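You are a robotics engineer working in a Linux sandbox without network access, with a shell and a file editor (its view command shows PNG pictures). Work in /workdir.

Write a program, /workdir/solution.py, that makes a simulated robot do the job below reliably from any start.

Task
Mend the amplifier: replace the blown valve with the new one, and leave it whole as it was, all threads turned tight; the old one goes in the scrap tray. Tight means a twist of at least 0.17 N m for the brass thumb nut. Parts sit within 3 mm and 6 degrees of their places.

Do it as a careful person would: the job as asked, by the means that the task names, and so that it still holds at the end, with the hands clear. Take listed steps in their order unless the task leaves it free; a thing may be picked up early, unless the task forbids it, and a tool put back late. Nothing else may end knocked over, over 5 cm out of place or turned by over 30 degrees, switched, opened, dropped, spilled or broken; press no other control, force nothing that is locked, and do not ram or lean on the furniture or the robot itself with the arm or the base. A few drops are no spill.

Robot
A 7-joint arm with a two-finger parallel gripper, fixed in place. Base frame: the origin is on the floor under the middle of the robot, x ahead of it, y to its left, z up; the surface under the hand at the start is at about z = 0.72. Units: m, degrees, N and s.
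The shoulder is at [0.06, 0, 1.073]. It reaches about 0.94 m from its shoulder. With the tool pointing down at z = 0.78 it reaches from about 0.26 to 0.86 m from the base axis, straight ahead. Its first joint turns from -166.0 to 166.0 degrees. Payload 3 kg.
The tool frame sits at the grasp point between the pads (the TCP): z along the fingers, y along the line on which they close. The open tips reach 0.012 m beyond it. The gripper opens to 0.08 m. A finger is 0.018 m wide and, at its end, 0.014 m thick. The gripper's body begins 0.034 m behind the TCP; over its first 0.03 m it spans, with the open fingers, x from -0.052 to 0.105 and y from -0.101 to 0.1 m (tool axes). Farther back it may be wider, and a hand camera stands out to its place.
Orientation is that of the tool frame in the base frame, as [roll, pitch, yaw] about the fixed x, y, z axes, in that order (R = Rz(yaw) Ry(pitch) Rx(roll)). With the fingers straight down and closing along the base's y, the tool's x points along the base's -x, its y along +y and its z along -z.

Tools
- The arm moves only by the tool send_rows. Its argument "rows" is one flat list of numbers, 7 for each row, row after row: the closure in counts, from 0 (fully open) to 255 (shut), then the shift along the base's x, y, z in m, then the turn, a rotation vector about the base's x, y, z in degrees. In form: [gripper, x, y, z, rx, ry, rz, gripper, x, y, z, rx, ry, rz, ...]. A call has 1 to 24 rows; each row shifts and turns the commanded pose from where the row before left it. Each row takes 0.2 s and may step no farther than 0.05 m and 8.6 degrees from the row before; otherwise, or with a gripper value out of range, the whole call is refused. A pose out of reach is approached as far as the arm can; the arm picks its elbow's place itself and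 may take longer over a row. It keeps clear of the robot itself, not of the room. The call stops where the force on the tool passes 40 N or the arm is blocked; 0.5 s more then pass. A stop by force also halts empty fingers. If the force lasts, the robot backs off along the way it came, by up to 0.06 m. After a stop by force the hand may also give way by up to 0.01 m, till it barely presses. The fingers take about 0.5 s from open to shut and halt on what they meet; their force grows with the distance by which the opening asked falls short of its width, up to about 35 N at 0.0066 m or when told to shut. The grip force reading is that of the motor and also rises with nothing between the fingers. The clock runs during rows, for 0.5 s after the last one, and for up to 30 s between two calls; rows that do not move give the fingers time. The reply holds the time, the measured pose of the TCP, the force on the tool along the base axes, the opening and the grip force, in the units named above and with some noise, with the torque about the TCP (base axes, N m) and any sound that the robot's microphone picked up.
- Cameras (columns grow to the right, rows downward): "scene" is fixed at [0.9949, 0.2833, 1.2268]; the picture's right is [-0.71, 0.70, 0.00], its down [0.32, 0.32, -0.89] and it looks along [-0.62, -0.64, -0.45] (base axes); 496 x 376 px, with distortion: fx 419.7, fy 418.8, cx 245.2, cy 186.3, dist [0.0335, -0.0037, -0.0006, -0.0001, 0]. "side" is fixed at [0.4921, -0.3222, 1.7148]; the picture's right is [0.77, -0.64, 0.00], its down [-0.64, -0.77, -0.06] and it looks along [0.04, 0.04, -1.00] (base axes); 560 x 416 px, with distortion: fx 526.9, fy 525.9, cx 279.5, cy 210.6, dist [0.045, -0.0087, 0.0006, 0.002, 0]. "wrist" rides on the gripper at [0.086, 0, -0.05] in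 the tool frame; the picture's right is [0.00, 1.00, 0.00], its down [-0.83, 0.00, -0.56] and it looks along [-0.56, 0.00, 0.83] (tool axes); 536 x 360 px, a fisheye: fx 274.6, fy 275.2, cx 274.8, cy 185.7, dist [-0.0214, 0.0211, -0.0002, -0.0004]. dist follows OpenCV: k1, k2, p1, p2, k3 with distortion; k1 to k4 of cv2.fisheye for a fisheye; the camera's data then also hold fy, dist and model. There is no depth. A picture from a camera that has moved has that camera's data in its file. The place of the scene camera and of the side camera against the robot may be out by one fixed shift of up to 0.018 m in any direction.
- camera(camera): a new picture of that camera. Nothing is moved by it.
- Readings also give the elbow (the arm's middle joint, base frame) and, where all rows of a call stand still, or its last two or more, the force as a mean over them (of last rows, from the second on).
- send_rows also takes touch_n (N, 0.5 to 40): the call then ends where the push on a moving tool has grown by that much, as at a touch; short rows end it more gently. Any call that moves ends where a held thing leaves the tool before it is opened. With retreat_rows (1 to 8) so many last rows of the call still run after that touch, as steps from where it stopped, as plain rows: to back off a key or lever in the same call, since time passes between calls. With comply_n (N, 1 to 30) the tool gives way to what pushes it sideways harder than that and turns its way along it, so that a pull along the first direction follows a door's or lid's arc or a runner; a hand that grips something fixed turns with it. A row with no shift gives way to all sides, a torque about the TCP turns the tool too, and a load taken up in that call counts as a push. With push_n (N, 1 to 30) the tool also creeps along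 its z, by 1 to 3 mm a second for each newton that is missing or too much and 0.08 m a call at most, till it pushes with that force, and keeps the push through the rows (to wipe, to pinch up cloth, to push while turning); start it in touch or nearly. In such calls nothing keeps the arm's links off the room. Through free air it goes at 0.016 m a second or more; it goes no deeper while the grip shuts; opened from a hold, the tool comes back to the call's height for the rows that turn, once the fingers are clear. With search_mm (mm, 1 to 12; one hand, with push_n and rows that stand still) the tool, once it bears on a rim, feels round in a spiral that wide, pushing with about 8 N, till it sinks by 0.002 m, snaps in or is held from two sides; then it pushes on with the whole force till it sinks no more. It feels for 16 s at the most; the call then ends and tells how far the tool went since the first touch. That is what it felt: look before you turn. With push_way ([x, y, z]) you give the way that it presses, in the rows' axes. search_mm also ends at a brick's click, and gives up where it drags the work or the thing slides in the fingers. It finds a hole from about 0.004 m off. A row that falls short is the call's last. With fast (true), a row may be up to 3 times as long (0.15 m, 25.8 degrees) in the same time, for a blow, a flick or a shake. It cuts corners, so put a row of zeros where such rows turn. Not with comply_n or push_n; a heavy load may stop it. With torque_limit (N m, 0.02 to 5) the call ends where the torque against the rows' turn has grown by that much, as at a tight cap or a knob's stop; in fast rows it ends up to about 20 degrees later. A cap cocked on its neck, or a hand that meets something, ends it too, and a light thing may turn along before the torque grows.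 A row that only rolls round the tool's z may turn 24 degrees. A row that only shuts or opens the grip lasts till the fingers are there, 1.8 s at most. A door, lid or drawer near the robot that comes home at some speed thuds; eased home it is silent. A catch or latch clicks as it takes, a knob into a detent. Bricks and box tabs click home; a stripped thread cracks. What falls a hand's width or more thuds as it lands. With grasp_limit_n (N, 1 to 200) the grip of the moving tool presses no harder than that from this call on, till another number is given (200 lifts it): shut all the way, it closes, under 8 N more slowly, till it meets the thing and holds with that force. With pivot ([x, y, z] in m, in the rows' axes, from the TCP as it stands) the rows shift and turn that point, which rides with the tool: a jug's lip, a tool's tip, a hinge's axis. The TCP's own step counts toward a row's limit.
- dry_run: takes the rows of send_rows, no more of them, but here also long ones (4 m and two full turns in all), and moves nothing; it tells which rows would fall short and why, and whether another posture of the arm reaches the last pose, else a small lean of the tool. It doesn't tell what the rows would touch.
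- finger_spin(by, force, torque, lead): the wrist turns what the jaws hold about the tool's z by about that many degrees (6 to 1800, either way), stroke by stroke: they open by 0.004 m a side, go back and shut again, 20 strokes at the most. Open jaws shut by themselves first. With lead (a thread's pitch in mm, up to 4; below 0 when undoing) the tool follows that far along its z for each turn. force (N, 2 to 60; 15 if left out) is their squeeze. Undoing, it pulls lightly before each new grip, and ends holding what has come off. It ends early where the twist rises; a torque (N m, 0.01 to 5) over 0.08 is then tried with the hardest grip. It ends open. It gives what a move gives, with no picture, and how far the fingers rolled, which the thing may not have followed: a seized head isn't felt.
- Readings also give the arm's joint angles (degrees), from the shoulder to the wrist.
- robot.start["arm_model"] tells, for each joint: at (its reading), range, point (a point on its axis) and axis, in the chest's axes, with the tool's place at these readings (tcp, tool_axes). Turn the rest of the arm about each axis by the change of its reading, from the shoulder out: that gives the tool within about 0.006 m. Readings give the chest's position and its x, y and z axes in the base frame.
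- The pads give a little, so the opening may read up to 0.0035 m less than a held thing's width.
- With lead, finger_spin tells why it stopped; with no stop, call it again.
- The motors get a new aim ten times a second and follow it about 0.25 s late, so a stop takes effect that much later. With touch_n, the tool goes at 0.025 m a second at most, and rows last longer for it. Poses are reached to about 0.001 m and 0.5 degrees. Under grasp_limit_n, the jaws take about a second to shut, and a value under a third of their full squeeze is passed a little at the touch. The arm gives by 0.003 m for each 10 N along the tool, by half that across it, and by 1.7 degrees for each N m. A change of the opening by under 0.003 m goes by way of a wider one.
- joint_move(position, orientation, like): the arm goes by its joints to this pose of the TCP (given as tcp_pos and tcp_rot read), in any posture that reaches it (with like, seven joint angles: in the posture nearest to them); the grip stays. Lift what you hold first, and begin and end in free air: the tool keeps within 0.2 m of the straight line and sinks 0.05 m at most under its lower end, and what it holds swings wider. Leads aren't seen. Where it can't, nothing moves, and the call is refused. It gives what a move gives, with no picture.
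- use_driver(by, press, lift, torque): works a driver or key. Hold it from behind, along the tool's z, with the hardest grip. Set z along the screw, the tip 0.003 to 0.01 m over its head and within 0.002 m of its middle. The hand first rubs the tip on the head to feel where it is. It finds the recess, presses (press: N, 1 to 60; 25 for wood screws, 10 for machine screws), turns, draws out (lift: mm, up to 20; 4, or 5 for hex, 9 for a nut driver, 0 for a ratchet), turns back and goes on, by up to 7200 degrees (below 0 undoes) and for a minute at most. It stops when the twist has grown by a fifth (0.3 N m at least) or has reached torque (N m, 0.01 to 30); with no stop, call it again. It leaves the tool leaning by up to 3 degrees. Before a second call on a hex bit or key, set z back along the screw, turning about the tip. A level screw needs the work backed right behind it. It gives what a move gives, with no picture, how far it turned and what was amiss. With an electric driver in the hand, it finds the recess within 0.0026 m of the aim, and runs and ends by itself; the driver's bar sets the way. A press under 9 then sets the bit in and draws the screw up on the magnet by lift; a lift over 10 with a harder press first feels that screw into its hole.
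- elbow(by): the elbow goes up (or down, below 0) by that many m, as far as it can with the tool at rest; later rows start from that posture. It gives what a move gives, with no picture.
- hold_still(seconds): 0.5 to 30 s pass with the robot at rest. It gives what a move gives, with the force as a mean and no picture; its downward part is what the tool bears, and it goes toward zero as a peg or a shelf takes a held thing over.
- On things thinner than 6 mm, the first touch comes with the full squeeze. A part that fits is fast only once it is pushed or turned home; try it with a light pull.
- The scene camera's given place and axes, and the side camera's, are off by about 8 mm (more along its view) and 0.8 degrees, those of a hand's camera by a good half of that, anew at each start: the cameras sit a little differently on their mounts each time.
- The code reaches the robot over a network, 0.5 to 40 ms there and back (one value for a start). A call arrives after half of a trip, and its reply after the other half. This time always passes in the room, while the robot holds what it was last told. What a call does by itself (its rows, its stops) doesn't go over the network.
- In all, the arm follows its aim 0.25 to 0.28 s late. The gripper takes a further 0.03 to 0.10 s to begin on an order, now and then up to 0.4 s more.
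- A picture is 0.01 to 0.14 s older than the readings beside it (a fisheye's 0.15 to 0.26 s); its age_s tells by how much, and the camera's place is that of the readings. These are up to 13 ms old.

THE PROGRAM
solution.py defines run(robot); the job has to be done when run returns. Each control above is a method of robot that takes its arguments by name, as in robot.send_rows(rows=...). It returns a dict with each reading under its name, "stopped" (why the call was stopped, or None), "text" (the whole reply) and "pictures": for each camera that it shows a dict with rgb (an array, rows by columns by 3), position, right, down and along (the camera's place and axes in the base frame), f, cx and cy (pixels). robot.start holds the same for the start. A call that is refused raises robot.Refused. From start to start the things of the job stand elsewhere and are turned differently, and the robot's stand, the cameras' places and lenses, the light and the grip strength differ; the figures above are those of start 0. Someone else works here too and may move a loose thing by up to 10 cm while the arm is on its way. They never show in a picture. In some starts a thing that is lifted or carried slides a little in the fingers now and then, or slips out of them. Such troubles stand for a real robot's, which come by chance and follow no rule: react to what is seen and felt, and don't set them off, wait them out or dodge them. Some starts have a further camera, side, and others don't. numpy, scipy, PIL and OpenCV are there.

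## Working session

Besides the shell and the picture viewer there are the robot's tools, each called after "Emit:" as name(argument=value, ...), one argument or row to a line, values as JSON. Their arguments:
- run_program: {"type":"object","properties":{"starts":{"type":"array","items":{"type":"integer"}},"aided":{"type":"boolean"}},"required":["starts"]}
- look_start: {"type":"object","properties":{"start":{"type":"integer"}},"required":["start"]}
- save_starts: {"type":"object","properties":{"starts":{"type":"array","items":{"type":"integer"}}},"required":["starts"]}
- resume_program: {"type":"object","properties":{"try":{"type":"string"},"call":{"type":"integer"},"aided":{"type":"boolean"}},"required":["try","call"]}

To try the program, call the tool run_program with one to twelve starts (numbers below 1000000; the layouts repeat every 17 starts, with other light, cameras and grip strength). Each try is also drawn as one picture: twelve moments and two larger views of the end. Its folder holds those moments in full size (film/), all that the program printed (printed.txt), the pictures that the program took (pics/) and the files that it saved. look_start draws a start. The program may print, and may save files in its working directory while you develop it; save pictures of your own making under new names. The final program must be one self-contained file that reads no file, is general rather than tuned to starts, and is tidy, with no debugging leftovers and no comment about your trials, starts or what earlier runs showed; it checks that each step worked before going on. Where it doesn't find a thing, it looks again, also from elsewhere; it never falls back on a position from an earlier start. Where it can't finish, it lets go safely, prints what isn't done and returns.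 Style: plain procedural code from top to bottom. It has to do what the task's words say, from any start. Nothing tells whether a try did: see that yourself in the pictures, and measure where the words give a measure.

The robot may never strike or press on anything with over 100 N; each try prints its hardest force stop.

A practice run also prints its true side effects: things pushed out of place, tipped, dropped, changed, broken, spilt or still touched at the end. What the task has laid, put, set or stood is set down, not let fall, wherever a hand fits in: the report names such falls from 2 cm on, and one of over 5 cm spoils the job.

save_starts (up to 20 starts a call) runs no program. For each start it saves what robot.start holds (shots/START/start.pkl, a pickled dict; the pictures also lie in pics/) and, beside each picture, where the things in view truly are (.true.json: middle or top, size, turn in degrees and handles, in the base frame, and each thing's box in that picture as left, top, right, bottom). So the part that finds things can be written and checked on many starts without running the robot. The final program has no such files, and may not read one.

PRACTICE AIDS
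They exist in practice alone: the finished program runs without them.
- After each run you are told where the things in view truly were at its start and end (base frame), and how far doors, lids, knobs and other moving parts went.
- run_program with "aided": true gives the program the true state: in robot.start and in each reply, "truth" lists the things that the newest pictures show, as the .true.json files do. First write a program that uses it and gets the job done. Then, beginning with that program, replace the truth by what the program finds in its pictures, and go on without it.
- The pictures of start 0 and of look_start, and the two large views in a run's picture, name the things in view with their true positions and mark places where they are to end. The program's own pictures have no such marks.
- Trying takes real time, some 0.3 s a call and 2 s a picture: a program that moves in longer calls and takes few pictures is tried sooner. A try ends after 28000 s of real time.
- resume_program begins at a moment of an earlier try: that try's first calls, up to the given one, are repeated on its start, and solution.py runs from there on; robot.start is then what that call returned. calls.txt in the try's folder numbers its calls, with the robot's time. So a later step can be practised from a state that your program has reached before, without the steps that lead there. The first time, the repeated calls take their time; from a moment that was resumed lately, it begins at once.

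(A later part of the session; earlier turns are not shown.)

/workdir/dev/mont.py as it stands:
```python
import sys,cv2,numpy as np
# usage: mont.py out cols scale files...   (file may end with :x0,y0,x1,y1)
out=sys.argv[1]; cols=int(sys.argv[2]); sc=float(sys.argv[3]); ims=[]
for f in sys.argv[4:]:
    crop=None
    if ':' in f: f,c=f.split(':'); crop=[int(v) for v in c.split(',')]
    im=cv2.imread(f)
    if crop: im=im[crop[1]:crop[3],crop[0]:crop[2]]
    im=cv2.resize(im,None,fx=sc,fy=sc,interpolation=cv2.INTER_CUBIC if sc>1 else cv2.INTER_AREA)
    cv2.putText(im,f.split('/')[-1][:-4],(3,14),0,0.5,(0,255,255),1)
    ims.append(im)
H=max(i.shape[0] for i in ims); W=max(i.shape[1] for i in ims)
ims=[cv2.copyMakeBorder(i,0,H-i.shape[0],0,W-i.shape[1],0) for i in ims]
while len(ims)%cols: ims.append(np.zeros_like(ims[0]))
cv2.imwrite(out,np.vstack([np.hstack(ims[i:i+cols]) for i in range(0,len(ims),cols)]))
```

```bash
cd /workdir; for s in 0 32; do echo "#### $s"; cut -c1-230 runs/033_start$s/log.txt | head -40; done; echo; head -8 runs/033_start22/log.txt | cut -c1-200
```

```text
#### 0
== survey parts t0 c0 real -0
  cand amplifier w003 0.85(0.5948 -0.2411 0.720 y285.0) 0.52(0.6668 -0.2231 0.720 y105.0) 0.52(0.5798 -0.2411 0.720 y276.0)
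  amp (0.5922 -0.2376 0.720 y283.7) e -0.4 -29.5 y-0.3 mount [ 2.0266 -0.6283  0.9166] [0.1683 0.1447 0.2407]
  cand tray w006 1.13(0.5877 -0.4851 0.720 y3.0)
  cand holder w006 0.92(0.5952 -0.0156 0.720 y17.0) 0.54(0.8967 -0.1611 0.720 y73.0) 0.33(1.0662 -0.2181 0.720 y74.0)
  cand new valve w006 0.87(0.6837 -0.0261 0.720 y0.0) 0.73(0.6965 -0.0203 0.720 y24.0 L) 0.35(0.2745 -0.2053 0.720 y87.0 L)
== find new valve t19 c13 real 25
  cand new valve w008 0.72(0.6852 -0.0246 0.720 y0.0) 0.43(0.6980 -0.0188 0.720 y24.0 L) 0.39(0.6192 -0.0596 0.720 y24.0 L)
  inspect new valve True (0.6846 -0.0249 0.720 y-28.6) e 0.6 1.1 tz 0.748 tilt 0
== find tray t29 c17 real 35
  cand tray w010 1.24(0.5877 -0.4836 0.720 y3.0) 0.63(0.6042 -0.5001 0.720 y96.0)
  inspect tray True (0.5884 -0.4841 0.720 y3.2) e 1.4 -0.1 tz 0.724 tilt 0
== take_off_nut left nut t37 c21 real 43
  amp w011 (0.5919 -0.2370 0.720 y283.6) 0.75 e -1.0 -29.7 y-0.4
  nut_room [-30. -60. -65. -29.]
   send t43 c24 [ 0.5666 -0.1623  0.8688] y-46 l-20 F [1.0, -0.3, -1.3] Tz 0.02 w 0.0398 q6 8 ['stops so far: 1, the hardest at 40 N', 'stopped in row 11: the force on the tool passed its limit at 40 N (the readings are from after
!! take_off_nut:left nut/grasp:left nut/travel: the hand was stopped on its way t43 c24 [ 0.5666 -0.1623  0.8688] y-46 l-20 F [1.0, -0.3, -1.3] Tz 0.02 w 0.0398 q6 8 ['stops so far: 1, the hardest at 40 N', 'stopped in row 11: the
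let_go t43 c24 [ 0.5666 -0.1623  0.8688] y-46 l-20 F [1.0, -0.3, -1.3] Tz 0.02 w 0.0398 q6 8 ['stops so far: 1, the hardest at 40 N', 'stopped in row 11: the force on the tool passed its limit at 40 N (the readings are from after 
== take_off_nut left nut t46 c26 real 52
  amp w012 (0.5918 -0.2373 0.720 y283.6) 0.76 e -0.7 -29.8 y-0.4
  nut_room [-30. -60. -65. -29.]
  confirm amplifier w013 0.63 near 0.63 at 0.0 e -0.7 -29.8 y-0.4 
  grasped t64 c37 [-0.3 -0.6  0. ] y-66 l-30 F [-0.32, -0.02, 0.28] Tz -0.05 w 0.0239 q6 0 ['stops so far: 1, the hardest at 40 N']
  regrip t115 c58 [-0.   0.1  0. ] y-60 l-30 F [0.14, -0.14, 0.08] Tz -0.01 w 0.0242 q6 -4 ['stops so far: 1, the hardest at 40 N']
  force [ 0.01 -0.16  0.23]
  force [ 0.06  0.26 -0.42]
  lifted t121 c63 [ 0.565  -0.1341  0.8318] y-60 l-30 F [-0.5, 0.0, 0.2] Tz 0.0 w 0.0242 q6 0 ['stops so far: 1, the hardest at 40 N']
  release (0.4598 -0.2306 0.720 y30.1) t137 c70 [0.  0.  0.8] y30 l-30 F [-0.1, -0.3, 0.0] Tz 0.0 w 0.0242 q6 -19 ['stops so far: 1, the hardest at 40 N', 'stopped in row 3: the force on the tool changed by as much as was asked; t
== take_off_nut right nut t139 c72 real 158
!! take_off_nut:right nut/check_amplifier/travel: there is no clear way for the hand t139 c72 [ 0.46   -0.2303  0.7823] y30 l-30 F [0.3, -0.3, -0.7] Tz 0.01 w 0.0401 q6 -23 ['stops so far: 1, the hardest at 40 N']
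let_go t139 c72 [ 0.46   -0.2303  0.7823] y30 l-30 F [0.3, -0.3, -0.7] Tz 0.01 w 0.0401 q6 -23 ['stops so far: 1, the hardest at 40 N']
== take_off_nut right nut t145 c74 real 169
!! take_off_nut:right nut/check_amplifier/travel: there is no clear way for the hand t145 c74 [ 0.4594 -0.2304  0.9001] y30 l-30 F [-0.6, 0.4, -0.4] Tz -0.01 w 0.0551 q6 -33 ['stops so far: 1, the hardest at 40 N']
let_go t145 c74 [ 0.4594 -0.2304  0.9001] y30 l-30 F [-0.6, 0.4, -0.4] Tz -0.01 w 0.0551 q6 -33 ['stops so far: 1, the hardest at 40 N']
== take_off_nut right nut t148 c76 real 179
!! take_off_nut:right nut/check_amplifier/travel: there is no clear way for the hand t148 c76 [ 0.4592 -0.2303  0.8999] y30 l-30 F [0.6, 0.8, 0.0] Tz -0.01 w 0.0698 q6 -33 ['stops so far: 1, the hardest at 40 N']
let_go t148 c76 [ 0.4592 -0.2303  0.8999] y30 l-30 F [0.6, 0.8, 0.0] Tz -0.01 w 0.0698 q6 -33 ['stops so far: 1, the hardest at 40 N']
== take_off_nut right nut t151 c78 real 188
!! take_off_nut:right nut/check_amplifier/travel: there is no clear way for the hand t151 c78 [ 0.4592 -0.2303  0.8999] y30 l-30 F [0.4, -0.1, -1.1] Tz -0.04 w 0.08 q6 -33 ['stops so far: 1, the hardest at 40 N']
let_go t151 c78 [ 0.4592 -0.2303  0.8999] y30 l-30 F [0.4, -0.1, -1.1] Tz -0.04 w 0.08 q6 -33 ['stops so far: 1, the hardest at 40 N']
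#### 32
== survey parts t0 c0 real -0
  cand amplifier w003 0.82(0.7094 0.3788 0.720 y270.0) 0.57(0.7814 0.3788 0.720 y90.0) 0.55(0.6899 0.3728 0.720 y282.0)
  amp (0.7126 0.3714 0.720 y270.6) e -0.7 -30.4 y-0.4 mount [-4.7044  0.3199 -3.8624] [ 0.2247 -0.2522  0.3271]
  cand tray w006 1.25(0.8896 0.1389 0.720 y137.0) 0.64(0.8701 0.1389 0.720 y54.0) 0.64(0.8956 0.1194 0.720 y50.0)
  cand holder w006 1.04(0.5206 0.4914 0.720 y43.0) 0.45(1.0801 0.6909 0.720 y13.0) 0.37(0.8191 0.5859 0.720 y23.0)
  cand new valve w006 0.79(0.5847 0.4355 0.720 y135.0 L) 0.53(0.3053 0.2071 0.720 y135.0 L) 0.34(0.2584 0.2532 0.720 y141.0 L)
== find new valve t21 c14 real 27
  cand new valve w008 0.58(0.5847 0.4355 0.720 y129.0 L) 0.31(0.5667 0.4355 0.720 y0.0) 0.30(0.5757 0.4160 0.720 y0.0)
  inspect new valve True (0.5847 0.4355 0.720 y309.0 L) e -0.3 1.5 tz 0.731 tilt 90
== find tray t31 c18 real 36
  cand tray w010 1.20(0.8896 0.1389 0.720 y137.0)
  inspect tray True (0.8910 0.1395 0.720 y136.6) e 1.0 1.5 tz 0.724 tilt 0
== take_off_nut left nut t39 c22 real 45
  amp w011 (0.7126 0.3712 0.720 y270.7) 0.77 e -0.6 -30.4 y-0.3
  nut_room [ 52. 156. 141. 166.]
   send t50 c26 [0.6984 0.465  0.8318] y140 l48 F [-2.7, -3.5, 2.5] Tz -0.06 w 0.0405 q6 62 ['stops so far: 1, the hardest at 40 N', 'stopped in row 6: the force on the tool passed its limit at 40 N (the readings are from after th
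!! take_off_nut:left nut/grasp:left nut/travel: the hand was stopped on its way t50 c26 [0.6984 0.465  0.8318] y140 l48 F [-2.7, -3.5, 2.5] Tz -0.06 w 0.0405 q6 62 ['stops so far: 1, the hardest at 40 N', 'stopped in row 6: the fo
let_go t50 c26 [0.6984 0.465  0.8318] y140 l48 F [-2.7, -3.5, 2.5] Tz -0.06 w 0.0405 q6 62 ['stops so far: 1, the hardest at 40 N', 'stopped in row 6: the force on the tool passed its limit at 40 N (the readings are from after the
== take_off_nut left nut t53 c28 real 57
  amp w012 (0.7172 0.3771 0.720 y268.0) 0.77 e -1.0 -29.9 y-0.0
  nut_room [ 52. 156. 146. 161.]
  confirm amplifier w013 0.24 near 0.30 at 4.7 e 6.5 -44.6 y7.0 
!! take_off_nut:left nut/grasp:left nut: the fingers met something beside the left nut t74 c39 [0.7211 0.4817 0.8316] y146 l52 F [-3.8, -3.1, 0.5] Tz -0.11 w 0.0412 q6 59 ['stops so far: 1, the hardest at 40 N', 'stopped in row 2:
let_go t74 c39 [0.7211 0.4817 0.8316] y146 l52 F [-3.8, -3.1, 0.5] Tz -0.11 w 0.0412 q6 59 ['stops so far: 1, the hardest at 40 N', 'stopped in row 2: the force on the tool changed by as much as was asked; the commanded pose now l
== take_off_nut left nut t78 c41 real 86
  amp w014 (0.7336 0.3901 0.720 y259.7) 0.70 e -0.8 -30.0 y-0.3
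!! take_off_nut:left nut/nut_room:left nut: there is no room for the hand at the left nut t86 c44 [0.6886 0.3784 0.9784] y-2 l10 F [0.06, 0.11, 0.03] Tz 0.02 w 0.0567 q6 81 ['stops so far: 1, the hardest at 40 N']
let_go t86 c44 [0.6886 0.3784 0.9784] y-2 l10 F [0.06, 0.11, 0.03] Tz 0.02 w 0.0567 q6 81 ['stops so far: 1, the hardest at 40 N']
== take_off_nut left nut t88 c46 real 95
  amp w015 (0.7339 0.3902 0.720 y259.6) 0.80 e -0.8 -29.8 y-0.4
!! take_off_nut:left nut/nut_room:left nut: there is no room for the hand at the left nut t90 c48 [0.7072 0.3933 0.9759] y-10 l10 F [-0.34, 0.03, 0.26] Tz 0.0 w 0.0716 q6 86 ['stops so far: 1, the hardest at 40 N']
let_go t90 c48 [0.7072 0.3933 0.9759] y-10 l10 F [-0.34, 0.03, 0.26] Tz 0.0 w 0.0716 q6 86 ['stops so far: 1, the hardest at 40 N']
== take_off_nut left nut t91 c50 real 100
  amp w016 (0.7336 0.3897 0.720 y259.8) 0.70 e -0.4 -29.9 y-0.2
!! take_off_nut:left nut/nut_room:left nut: there is no room for the hand at the left nut t93 c52 [0.6732 0.4019 0.9674] y-10 l0 F [-0.02, 0.05, -0.27] Tz -0.03 w 0.0801 q6 65 ['stops so far: 1, the hardest at 40 N']
let_go t93 c52 [0.6732 0.4019 0.9674] y-10 l0 F [-0.02, 0.05, -0.27] Tz -0.03 w 0.0801 q6 65 ['stops so far: 1, the hardest at 40 N']
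END t 95.0 real 104

== survey parts t0 c0 real -0
  cand amplifier w003 
  cand amplifier w006 0.60(0.1723 -0.5233 0.720 y63.0) 0.40(0.1948 -0.5158 0.720 y72.0) 0.27(0.1873 -0.4858 0.720 y102.0)
  cand amplifier w012 
!! survey:parts/find_amplifier: the amplifier was not found t45 c27 [0.2346 0.4476 1.0475] y69 l8 F [-0.8, 0.28, 0.02] Tz -0.03 w 0.0798 q6 67 
let_go t45 c27 [0.2346 0.4476 1.0475] y69 l8 F [-0.8, 0.28, 0.02] Tz -0.03 w 0.0798 q6 67 
== survey parts t47 c29 real 53
  cand amplifier w016 
```

```bash
cd /workdir; cut -c1-200 runs/033_start16/log.txt | head -150
```

```text
== survey parts t0 c0 real -0
  cand amplifier w003 0.90(0.6007 0.2647 0.720 y336.0) 0.53(0.6292 0.3307 0.720 y156.0) 0.36(0.5992 0.3517 0.720 y162.0)
  amp (0.6036 0.2636 0.720 y336.5) e 1.4 -29.3 y-0.5 mount [ 1.0873  0.0162 -3.4405] [-0.2321 -0.3252  0.0711]
  cand tray w006 1.07(0.8616 0.1931 0.720 y133.0)
  cand holder w006 1.00(0.5286 0.5291 0.720 y73.0) 0.56(0.7881 0.6311 0.720 y26.0) 0.12(0.9531 0.5456 0.720 y86.0)
  cand new valve w006 0.72(0.6771 0.4841 0.720 y0.0) 0.61(0.6863 0.5013 0.720 y66.0 L) 0.26(0.6868 0.4827 0.720 y177.0 L)
== find new valve t19 c13 real 27
  cand new valve w008 0.82(0.6771 0.4856 0.720 y0.0) 0.48(0.6816 0.4965 0.720 y69.0 L) 0.21(0.7764 0.5804 0.720 y123.0 L)
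  inspect new valve True (0.6771 0.4849 0.720 y-21.7) e 1.1 -0.1 tz 0.748 tilt 0
== find tray t29 c17 real 36
  cand tray w010 1.18(0.8616 0.1931 0.720 y133.0)
  inspect tray True (0.8619 0.1948 0.720 y132.6) e 0.9 0.8 tz 0.724 tilt 0
== take_off_nut left nut t36 c21 real 43
  amp w011 (0.6034 0.2637 0.720 y336.5) 0.79 e 1.1 -29.2 y-0.5
  nut_room [-30.  -6. -14.  22.]
   send t42 c24 [0.5246 0.294  0.8662] y-2 l-25 F [-1.8, -1.6, 1.6] Tz -0.07 w 0.0413 q6 4 ['stops so far: 1, the hardest at 40 N', 'stopped in row 12: the force on the tool passed its limit at 40 N (
!! take_off_nut:left nut/grasp:left nut/travel: the hand was stopped on its way t42 c24 [0.5246 0.294  0.8662] y-2 l-25 F [-1.8, -1.6, 1.6] Tz -0.07 w 0.0413 q6 4 ['stops so far: 1, the hardest at 40 
let_go t42 c24 [0.5246 0.294  0.8662] y-2 l-25 F [-1.8, -1.6, 1.6] Tz -0.07 w 0.0413 q6 4 ['stops so far: 1, the hardest at 40 N', 'stopped in row 12: the force on the tool passed its limit at 40 N (t
== take_off_nut left nut t45 c26 real 54
  amp w012 (0.6036 0.2634 0.720 y336.6) 0.79 e 1.4 -29.4 y-0.4
  nut_room [-30.  -6. -14.  22.]
  confirm amplifier w013 0.68 near 0.68 at 0.0 e 1.4 -29.4 y-0.4 
  grasped t62 c36 [ 0.2 -0.2 -0.3] y-14 l-30 F [0.04, -0.72, -0.02] Tz 0.03 w 0.0233 q6 -3 ['stops so far: 1, the hardest at 40 N']
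   send t109 c56 [0.5077 0.3059 0.7933] y-6 l-30 F [0.7, -0.3, -0.4] Tz -0.01 w 0.0267 q6 -6 ['stops so far: 2, the hardest at 40 N', 'stopped in row 7: the force on the tool passed its limit at 40 N 
!! take_off_nut:left nut/roll_nut: the hand was stopped at the nut t109 c56 [0.5077 0.3059 0.7933] y-6 l-30 F [0.7, -0.3, -0.4] Tz -0.01 w 0.0267 q6 -6 ['stops so far: 2, the hardest at 40 N', 'stoppe
let_go t109 c56 [0.5077 0.3059 0.7933] y-6 l-30 F [0.7, -0.3, -0.4] Tz -0.01 w 0.0267 q6 -6 ['stops so far: 2, the hardest at 40 N', 'stopped in row 7: the force on the tool passed its limit at 40 N (
== take_off_nut left nut t113 c58 real 130
  amp w014 (0.6026 0.2633 0.720 y336.8) 0.75 e 0.4 -30.0 y-0.2
  nut_room [-30.  -6. -14.  22.]
  confirm amplifier w015 0.51 near 0.51 at 0.0 e 0.4 -30.0 y-0.2 
  grasped t128 c66 [-0.4 -0.2  0.2] y-13 l-30 F [-1.21, -0.27, -0.12] Tz -0.01 w 0.0237 q6 -2 ['stops so far: 2, the hardest at 40 N']
  regrip t188 c96 [-0.2 -0.2  0.2] y-6 l-30 F [-0.17, -0.61, -0.25] Tz 0.0 w 0.023 q6 -7 ['stops so far: 2, the hardest at 40 N']
  force [ 0.15 -0.36 -0.05]
  force [ 0.5  -2.33 -0.35]
  lifted t194 c101 [0.5034 0.3057 0.8316] y-6 l-30 F [-0.3, -0.5, -0.8] Tz 0.0 w 0.023 q6 -3 ['stops so far: 2, the hardest at 40 N']
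  release (0.5207 0.1691 0.720 y84.0) t210 c108 [0.  0.  0.8] y84 l-30 F [0.0, -0.2, 0.9] Tz -0.01 w 0.023 q6 15 ['stops so far: 2, the hardest at 40 N', 'stopped in row 2: the force on the tool chang
== take_off_nut right nut t212 c110 real 250
  amp w016 (0.6020 0.2636 0.720 y337.2) 0.78 e 0.5 -29.6 y0.2
  nut_room [-30. 139. 114. 150.]
  confirm amplifier w017 0.69 near 0.69 at 0.0 e 0.5 -29.6 y0.2 
  grasped t231 c123 [-1.   0.1 -0.4] y114 l-30 F [-2.45, -0.59, 0.35] Tz -0.05 w 0.0236 q6 58 ['stops so far: 2, the hardest at 40 N']
  regrip t289 c152 [-0.7 -0.9  0.4] y139 l-30 F [0.42, 0.51, 0.51] Tz 0.04 w 0.0229 q6 77 ['stops so far: 2, the hardest at 40 N']
  force [0.71 0.87 0.64]
  force [-0.05 -0.09 -0.43]
  lifted t295 c157 [0.6988 0.2225 0.832 ] y139 l-30 F [0.1, 0.7, 0.6] Tz 0.04 w 0.0229 q6 79 ['stops so far: 2, the hardest at 40 N']
  release (0.6000 0.1099 0.720 y139.4) t309 c164 [0.  0.  0.9] y139 l-30 F [1.2, -0.8, 1.3] Tz 0.01 w 0.0229 q6 67 ['stops so far: 2, the hardest at 40 N', 'stopped in row 3: the force on the tool cha
== take_off cage t311 c166 real 363
  amp w018 (0.6017 0.2632 0.720 y337.0) 0.77 e 1.3 -29.6 y-0.0
  confirm amplifier w019 0.43 near 0.44 at 1.5 e 1.3 -29.6 y-0.0 
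  grasped t331 c179 [-0.2 -0.2 -0.1] y-23 l-0 F [0.04, 0.01, 0.46] Tz 0.08 w 0.0515 q6 44 ['stops so far: 2, the hardest at 40 N']
  lifted t335 c181 [0.6013 0.2628 0.9359] y-23 l-0 F [-0.3, 1.1, -2.2] Tz -0.02 w 0.0515 q6 52 ['stops so far: 2, the hardest at 40 N']
  release (0.3606 0.4098 0.720 y427.0) t346 c185 [0.  0.  0.4] y67 l0 F [-0.6, -0.2, -1.2] Tz -0.03 w 0.0515 q6 38 ['stops so far: 2, the hardest at 40 N', 'stopped in row 24: the force on the tool ch
== take_off shield t349 c187 real 410
  amp w020 (0.6019 0.2632 0.720 y336.9) 0.77 e 1.6 -29.5 y-0.1
  confirm amplifier w021 0.61 near 0.63 at 1.5 e 1.6 -29.5 y-0.1 
   send t366 c198 [0.5612 0.2802 0.8171] y-68 l0 F [-2.31, -1.06, 1.04] Tz 0.02 w 0.03 q6 32 ['heard: pop', 'stops so far: 2, the hardest at 40 N']
  grasped t366 c198 [-0.3 -0.2  0.1] y-68 l0 F [-2.31, -1.06, 1.04] Tz 0.02 w 0.03 q6 32 ['heard: pop', 'stops so far: 2, the hardest at 40 N']
  lifted t370 c200 [0.5603 0.2809 0.8867] y-68 l0 F [1.1, 0.4, -0.4] Tz -0.02 w 0.03 q6 39 ['stops so far: 2, the hardest at 40 N']
  release (0.6408 0.0302 0.720 y291.9) t384 c207 [ 0.   0.  -0.5] y-68 l-0 F [-0.1, 0.2, 0.8] Tz 0.05 w 0.03 q6 27 ['stops so far: 2, the hardest at 40 N', 'stopped in row 3: the force on the tool cha
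== scrap blown valve t386 c209 real 447
  amp w022 (0.6020 0.2632 0.720 y336.9) 0.76 e 1.7 -29.5 y-0.1
  confirm amplifier w023 0.66 near 0.66 at 0.0 e 1.7 -29.5 y-0.1 
  grasped t408 c223 [-0.3 -0.1 -0. ] y7 l-10 F [0.05, 0.16, 0.22] Tz 0.01 w 0.021 q6 21 ['stops so far: 2, the hardest at 40 N']
   send t409 c224 [0.5614 0.2797 0.8333] y7 l-10 F [0.4, -0.2, 0.0] Tz 0.02 w 0.021 q6 23 ['heard: pop', 'stops so far: 2, the hardest at 40 N']
  lifted t410 c225 [0.5615 0.2799 0.8536] y7 l-10 F [0.3, -1.4, -0.5] Tz 0.0 w 0.021 q6 25 ['stops so far: 2, the hardest at 40 N']
  confirm tray w024 0.79 near 0.79 at 0.0 e 0.9 0.8 tz 0.724 tilt 0 held e 2.0 0.3 tz 0.822 tilt 0 foot z 0.794
  release (0.8629 0.1952 0.724 y13.7) t427 c234 [0.  0.  0.4] y14 l-10 F [-0.2, -0.4, 0.6] Tz 0.0 w 0.021 q6 53 ['stops so far: 2, the hardest at 40 N', 'stopped in row 3: the force on the tool change
== put_on new valve t430 c236 real 492
  amp w025 (0.6017 0.2634 0.720 y336.9) 0.76 e 1.3 -29.4 y-0.1
  confirm new valve w026 0.45 near 0.45 at 0.0 e 1.1 -0.1 tz 0.748 tilt 0 
  grasped t447 c247 [ 0.1 -0.3  0.1] y-22 l-0 F [0.01, 0.1, 0.04] Tz 0.02 w 0.021 q6 60 ['stops so far: 2, the hardest at 40 N']
  lifted t450 c249 [0.6768 0.4846 0.8027] y-22 l-0 F [0.5, -0.3, 0.2] Tz 0.02 w 0.021 q6 62 ['stops so far: 2, the hardest at 40 N']
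  confirm amplifier w027 0.70 near 0.71 at 1.5 e 1.3 -29.4 y-0.1 held e -0.0 0.1 tz 0.838 tilt 0 foot z 0.810
   send t470 c262 [0.5615 0.2799 0.813 ] y-53 l-0 F [0.6, -0.3, 1.5] Tz 0.02 w 0.0211 q6 31 ['heard: snap', 'stops so far: 2, the hardest at 40 N', 'stopped in row 24: the force on the tool changed by
   hop True x 0.5 y -0.2 z -0.1 [0.6, -0.3, 1.5] [-0.01, -0.01, 0.02]
  release (0.5612 0.2807 0.769 y336.9) t470 c262 [ 0.1 -0.6 -0.1] y-53 l-0 F [0.6, -0.3, 1.5] Tz 0.02 w 0.0211 q6 31 ['heard: snap', 'stops so far: 2, the hardest at 40 N', 'stopped in row 24: the for
  top 0.1
== put_on shield t480 c269 real 545
  amp w028 (0.6014 0.2632 0.720 y337.0) 0.76 e 1.1 -29.7 y-0.0
  confirm shield w029 0.43 near 0.60 at 3.0 e 0.8 -0.8 tz 0.751 tilt 0 
  grasped t500 c280 [ 0.1 -0.1 -0.4] y-68 l0 F [0.0, 0.17, -0.06] Tz 0.0 w 0.03 q6 27 ['stops so far: 2, the hardest at 40 N']
  lifted t503 c282 [0.6413 0.0291 0.8388] y-68 l0 F [0.0, -0.3, -0.2] Tz 0.0 w 0.03 q6 34 ['stops so far: 2, the hardest at 40 N']
  confirm amplifier w030 0.70 near 0.73 at 1.5 e 1.1 -29.7 y-0.0 held e -0.0 -0.3 tz 0.870 tilt 0 foot z 0.839
   send t523 c294 [0.5602 0.2803 0.8166] y-68 l0 F [0.1, -0.3, -1.1] Tz -0.03 w 0.03 q6 31 ['heard: snap', 'stops so far: 2, the hardest at 40 N', 'stopped in row 19: the force on the tool changed by 
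   hop True x -0.2 y -0.9 z 0.0 [0.1, -0.3, -1.1] [-0.07, 0.08, -0.03]
  release (0.5609 0.2804 0.768 y337.0) t523 c294 [-0.9 -0.1  0. ] y-68 l0 F [0.1, -0.3, -1.1] Tz -0.03 w 0.03 q6 31 ['heard: snap', 'stops so far: 2, the hardest at 40 N', 'stopped in row 19: the forc
  top -0.1
== put_on cage t534 c301 real 597
  amp w031 (0.6017 0.2631 0.720 y336.9) 0.77 e 1.5 -29.7 y-0.1
  confirm cage w032 0.55 near 0.62 at 1.5 e 0.6 0.8 tz 0.764 tilt 0 
  grasped t554 c315 [-0.6 -1.   0.4] y67 l-0 F [-0.21, 0.26, 0.5] Tz 0.05 w 0.052 q6 25 ['stops so far: 2, the hardest at 40 N']
  lifted t558 c317 [0.361  0.4085 0.8879] y67 l-0 F [-0.6, -0.2, -1.9] Tz -0.03 w 0.052 q6 35 ['stops so far: 2, the hardest at 40 N']
  confirm amplifier w033 0.10 near 0.18 at 4.2 e 1.5 -29.7 y-0.1 held e 1.5 -1.0 tz 0.907 tilt 0 foot z 0.862
!! put_on:cage/seat:cage/confirm:amplifier: the amplifier is not where it was t563 c319 [0.6008 0.2626 0.9348] y-23 l0 F [0.0, -0.31, -2.03] Tz -0.01 w 0.052 q6 47 ['stops so far: 2, the hardest at 40
let_go t563 c319 [0.6008 0.2626 0.9348] y-23 l0 F [0.0, -0.31, -2.03] Tz -0.01 w 0.052 q6 47 ['stops so far: 2, the hardest at 40 N']
  release (0.3594 0.4108 0.720 y427.2) t579 c327 [ 0.  0. -0.] y67 l-0 F [0.4, 0.0, -1.4] Tz -0.01 w 0.052 q6 26 ['stops so far: 2, the hardest at 40 N', 'stopped in row 3: the force on the tool chang
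== put_on cage t581 c329 real 652
  amp w034 (0.6015 0.2635 0.720 y336.8) 0.77 e 1.2 -29.4 y-0.2
  confirm cage w035 0.32 near 0.57 at 3.0 e 2.4 -0.2 tz 0.764 tilt 0 
  grasped t600 c343 [-0.3 -0.3  0.5] y67 l0 F [0.13, 0.03, 0.04] Tz -0.03 w 0.0522 q6 26 ['stops so far: 2, the hardest at 40 N']
  lifted t604 c345 [0.3598 0.4111 0.8887] y67 l0 F [-0.1, 0.0, -1.5] Tz 0.0 w 0.0522 q6 35 ['stops so far: 2, the hardest at 40 N']
  confirm amplifier w036 0.11 near 0.20 at 10.1 e 1.2 -29.4 y-0.2 held e 0.7 -0.3 tz 0.906 tilt 1 foot z 0.862
!! put_on:cage/seat:cage/confirm:amplifier: the amplifier is not where it was t609 c347 [0.6001 0.2638 0.9346] y-23 l-0 F [0.27, -0.28, -1.62] Tz -0.01 w 0.0522 q6 47 ['stops so far: 2, the hardest at
let_go t609 c347 [0.6001 0.2638 0.9346] y-23 l-0 F [0.27, -0.28, -1.62] Tz -0.01 w 0.0522 q6 47 ['stops so far: 2, the hardest at 40 N']
  release (0.3606 0.4300 0.720 y426.6) t623 c353 [0.  0.  0.3] y67 l-0 F [0.0, 0.8, -2.2] Tz 0.02 w 0.0522 q6 27 ['stops so far: 2, the hardest at 40 N', 'stopped in row 3: the force on the tool chang
== put_on cage t625 c355 real 694
  amp w037 (0.6017 0.2632 0.720 y337.0) 0.76 e 1.4 -29.6 y-0.0
  confirm cage w038 0.55 near 0.59 at 1.5 e 1.6 0.0 tz 0.764 tilt 0 
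  grasped t643 c368 [-0.   0.1  0.4] y67 l-0 F [-0.11, -0.48, 1.98] Tz -0.04 w 0.052 q6 28 ['stops so far: 2, the hardest at 40 N']
  lifted t647 c370 [0.3607 0.4291 0.8867] y67 l-0 F [0.6, 0.2, -1.4] Tz -0.03 w 0.052 q6 36 ['stops so far: 2, the hardest at 40 N']
  confirm amplifier w039 0.15 near 0.16 at 8.7 e 1.4 -29.6 y-0.0 held e 0.4 -0.4 tz 0.907 tilt 0 foot z 0.863
!! put_on:cage/seat:cage/confirm:amplifier: the amplifier is not where it was t652 c372 [0.603  0.2643 0.9356] y-23 l0 F [0.32, -0.08, -1.97] Tz 0.04 w 0.052 q6 48 ['stops so far: 2, the hardest at 40
let_go t652 c372 [0.603  0.2643 0.9356] y-23 l0 F [0.32, -0.08, -1.97] Tz 0.04 w 0.052 q6 48 ['stops so far: 2, the hardest at 40 N']
  release (0.3590 0.4105 0.720 y427.2) t665 c377 [0.  0.  0.4] y67 l0 F [-0.6, -0.8, -1.9] Tz 0.01 w 0.052 q6 26 ['stops so far: 2, the hardest at 40 N', 'stopped in row 4: the force on the tool chang
== put_on cage t667 c379 real 738
  amp w040 (0.6019 0.2632 0.720 y337.0) 0.77 e 1.6 -29.6 y-0.0
  confirm cage w041 0.60 near 0.60 at 0.0 e 1.0 0.5 tz 0.764 tilt 0 
  grasped t683 c390 [-0.7  0.3  0.4] y67 l-0 F [-0.18, 0.1, 0.56] Tz -0.04 w 0.0518 q6 26 ['stops so far: 2, the hardest at 40 N']
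  lifted t687 c392 [0.3591 0.4105 0.8869] y67 l-0 F [-0.6, -0.2, -1.9] Tz -0.02 w 0.0518 q6 35 ['stops so far: 2, the hardest at 40 N']
  confirm amplifier w042 0.09 near 0.19 at 4.2 e 1.6 -29.6 y-0.0 held e 0.8 -0.0 tz 0.907 tilt 0 foot z 0.863
!! put_on:cage/seat:cage/confirm:amplifier: the amplifier is not where it was t692 c394 [0.6002 0.2628 0.9351] y-23 l0 F [0.0, -0.06, -1.83] Tz 0.0 w 0.0518 q6 47 ['stops so far: 2, the hardest at 40 
let_go t692 c394 [0.6002 0.2628 0.9351] y-23 l0 F [0.0, -0.06, -1.83] Tz 0.0 w 0.0518 q6 47 ['stops so far: 2, the hardest at 40 N']
  release (0.3599 0.4094 0.720 y427.0) t707 c401 [0.  0.  0.5] y67 l0 F [0.3, -0.2, -1.5] Tz 0.0 w 0.0518 q6 26 ['stops so far: 2, the hardest at 40 N', 'stopped in row 4: the force on the tool change
== put_on cage t709 c403 real 782
  amp w043 (0.6016 0.2632 0.720 y337.0) 0.77 e 1.3 -29.6 y0.0
  confirm cage w044 0.30 near 0.53 at 3.4 e 2.9 -0.6 tz 0.764 tilt 0 
  grasped t727 c416 [-0.2 -0.1 -0.6] y67 l0 F [-0.32, 0.02, 0.44] Tz 0.01 w 0.0518 q6 26 ['stops so far: 2, the hardest at 40 N']
  lifted t732 c418 [0.3579 0.4099 0.8875] y67 l0 F [-0.1, -0.1, -2.1] Tz -0.02 w 0.0518 q6 36 ['stops so far: 2, the hardest at 40 N']
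  confirm amplifier w045 0.05 near 0.16 at 10.8 e 1.3 -29.6 y0.0 held e 0.6 -0.7 tz 0.908 tilt 0 foot z 0.864
!! put_on:cage/seat:cage/confirm:amplifier: the amplifier is not where it was t736 c420 [0.6034 0.2615 0.9351] y-23 l0 F [0.38, -0.35, -1.51] Tz -0.01 w 0.0518 q6 48 ['stops so far: 2, the hardest at 
let_go t736 c420 [0.6034 0.2615 0.9351] y-23 l0 F [0.38, -0.35, -1.51] Tz -0.01 w 0.0518 q6 48 ['stops so far: 2, the hardest at 40 N']
  release (0.3603 0.4098 0.720 y427.2) t752 c428 [0.  0.  0.2] y67 l-0 F [-0.4, 0.3, -1.5] Tz -0.01 w 0.0518 q6 26 ['stops so far: 2, the hardest at 40 N', 'stopped in row 3: the force on the tool cha
END t 754.1 real 824
```

```bash
cd /workdir; python3 dev/mont.py tmp/m.png 3 0.8 runs/033_start22/w00{0,1,2,4}.png runs/033_start16/w0{33,29}.png
```

```text
(no output)
```

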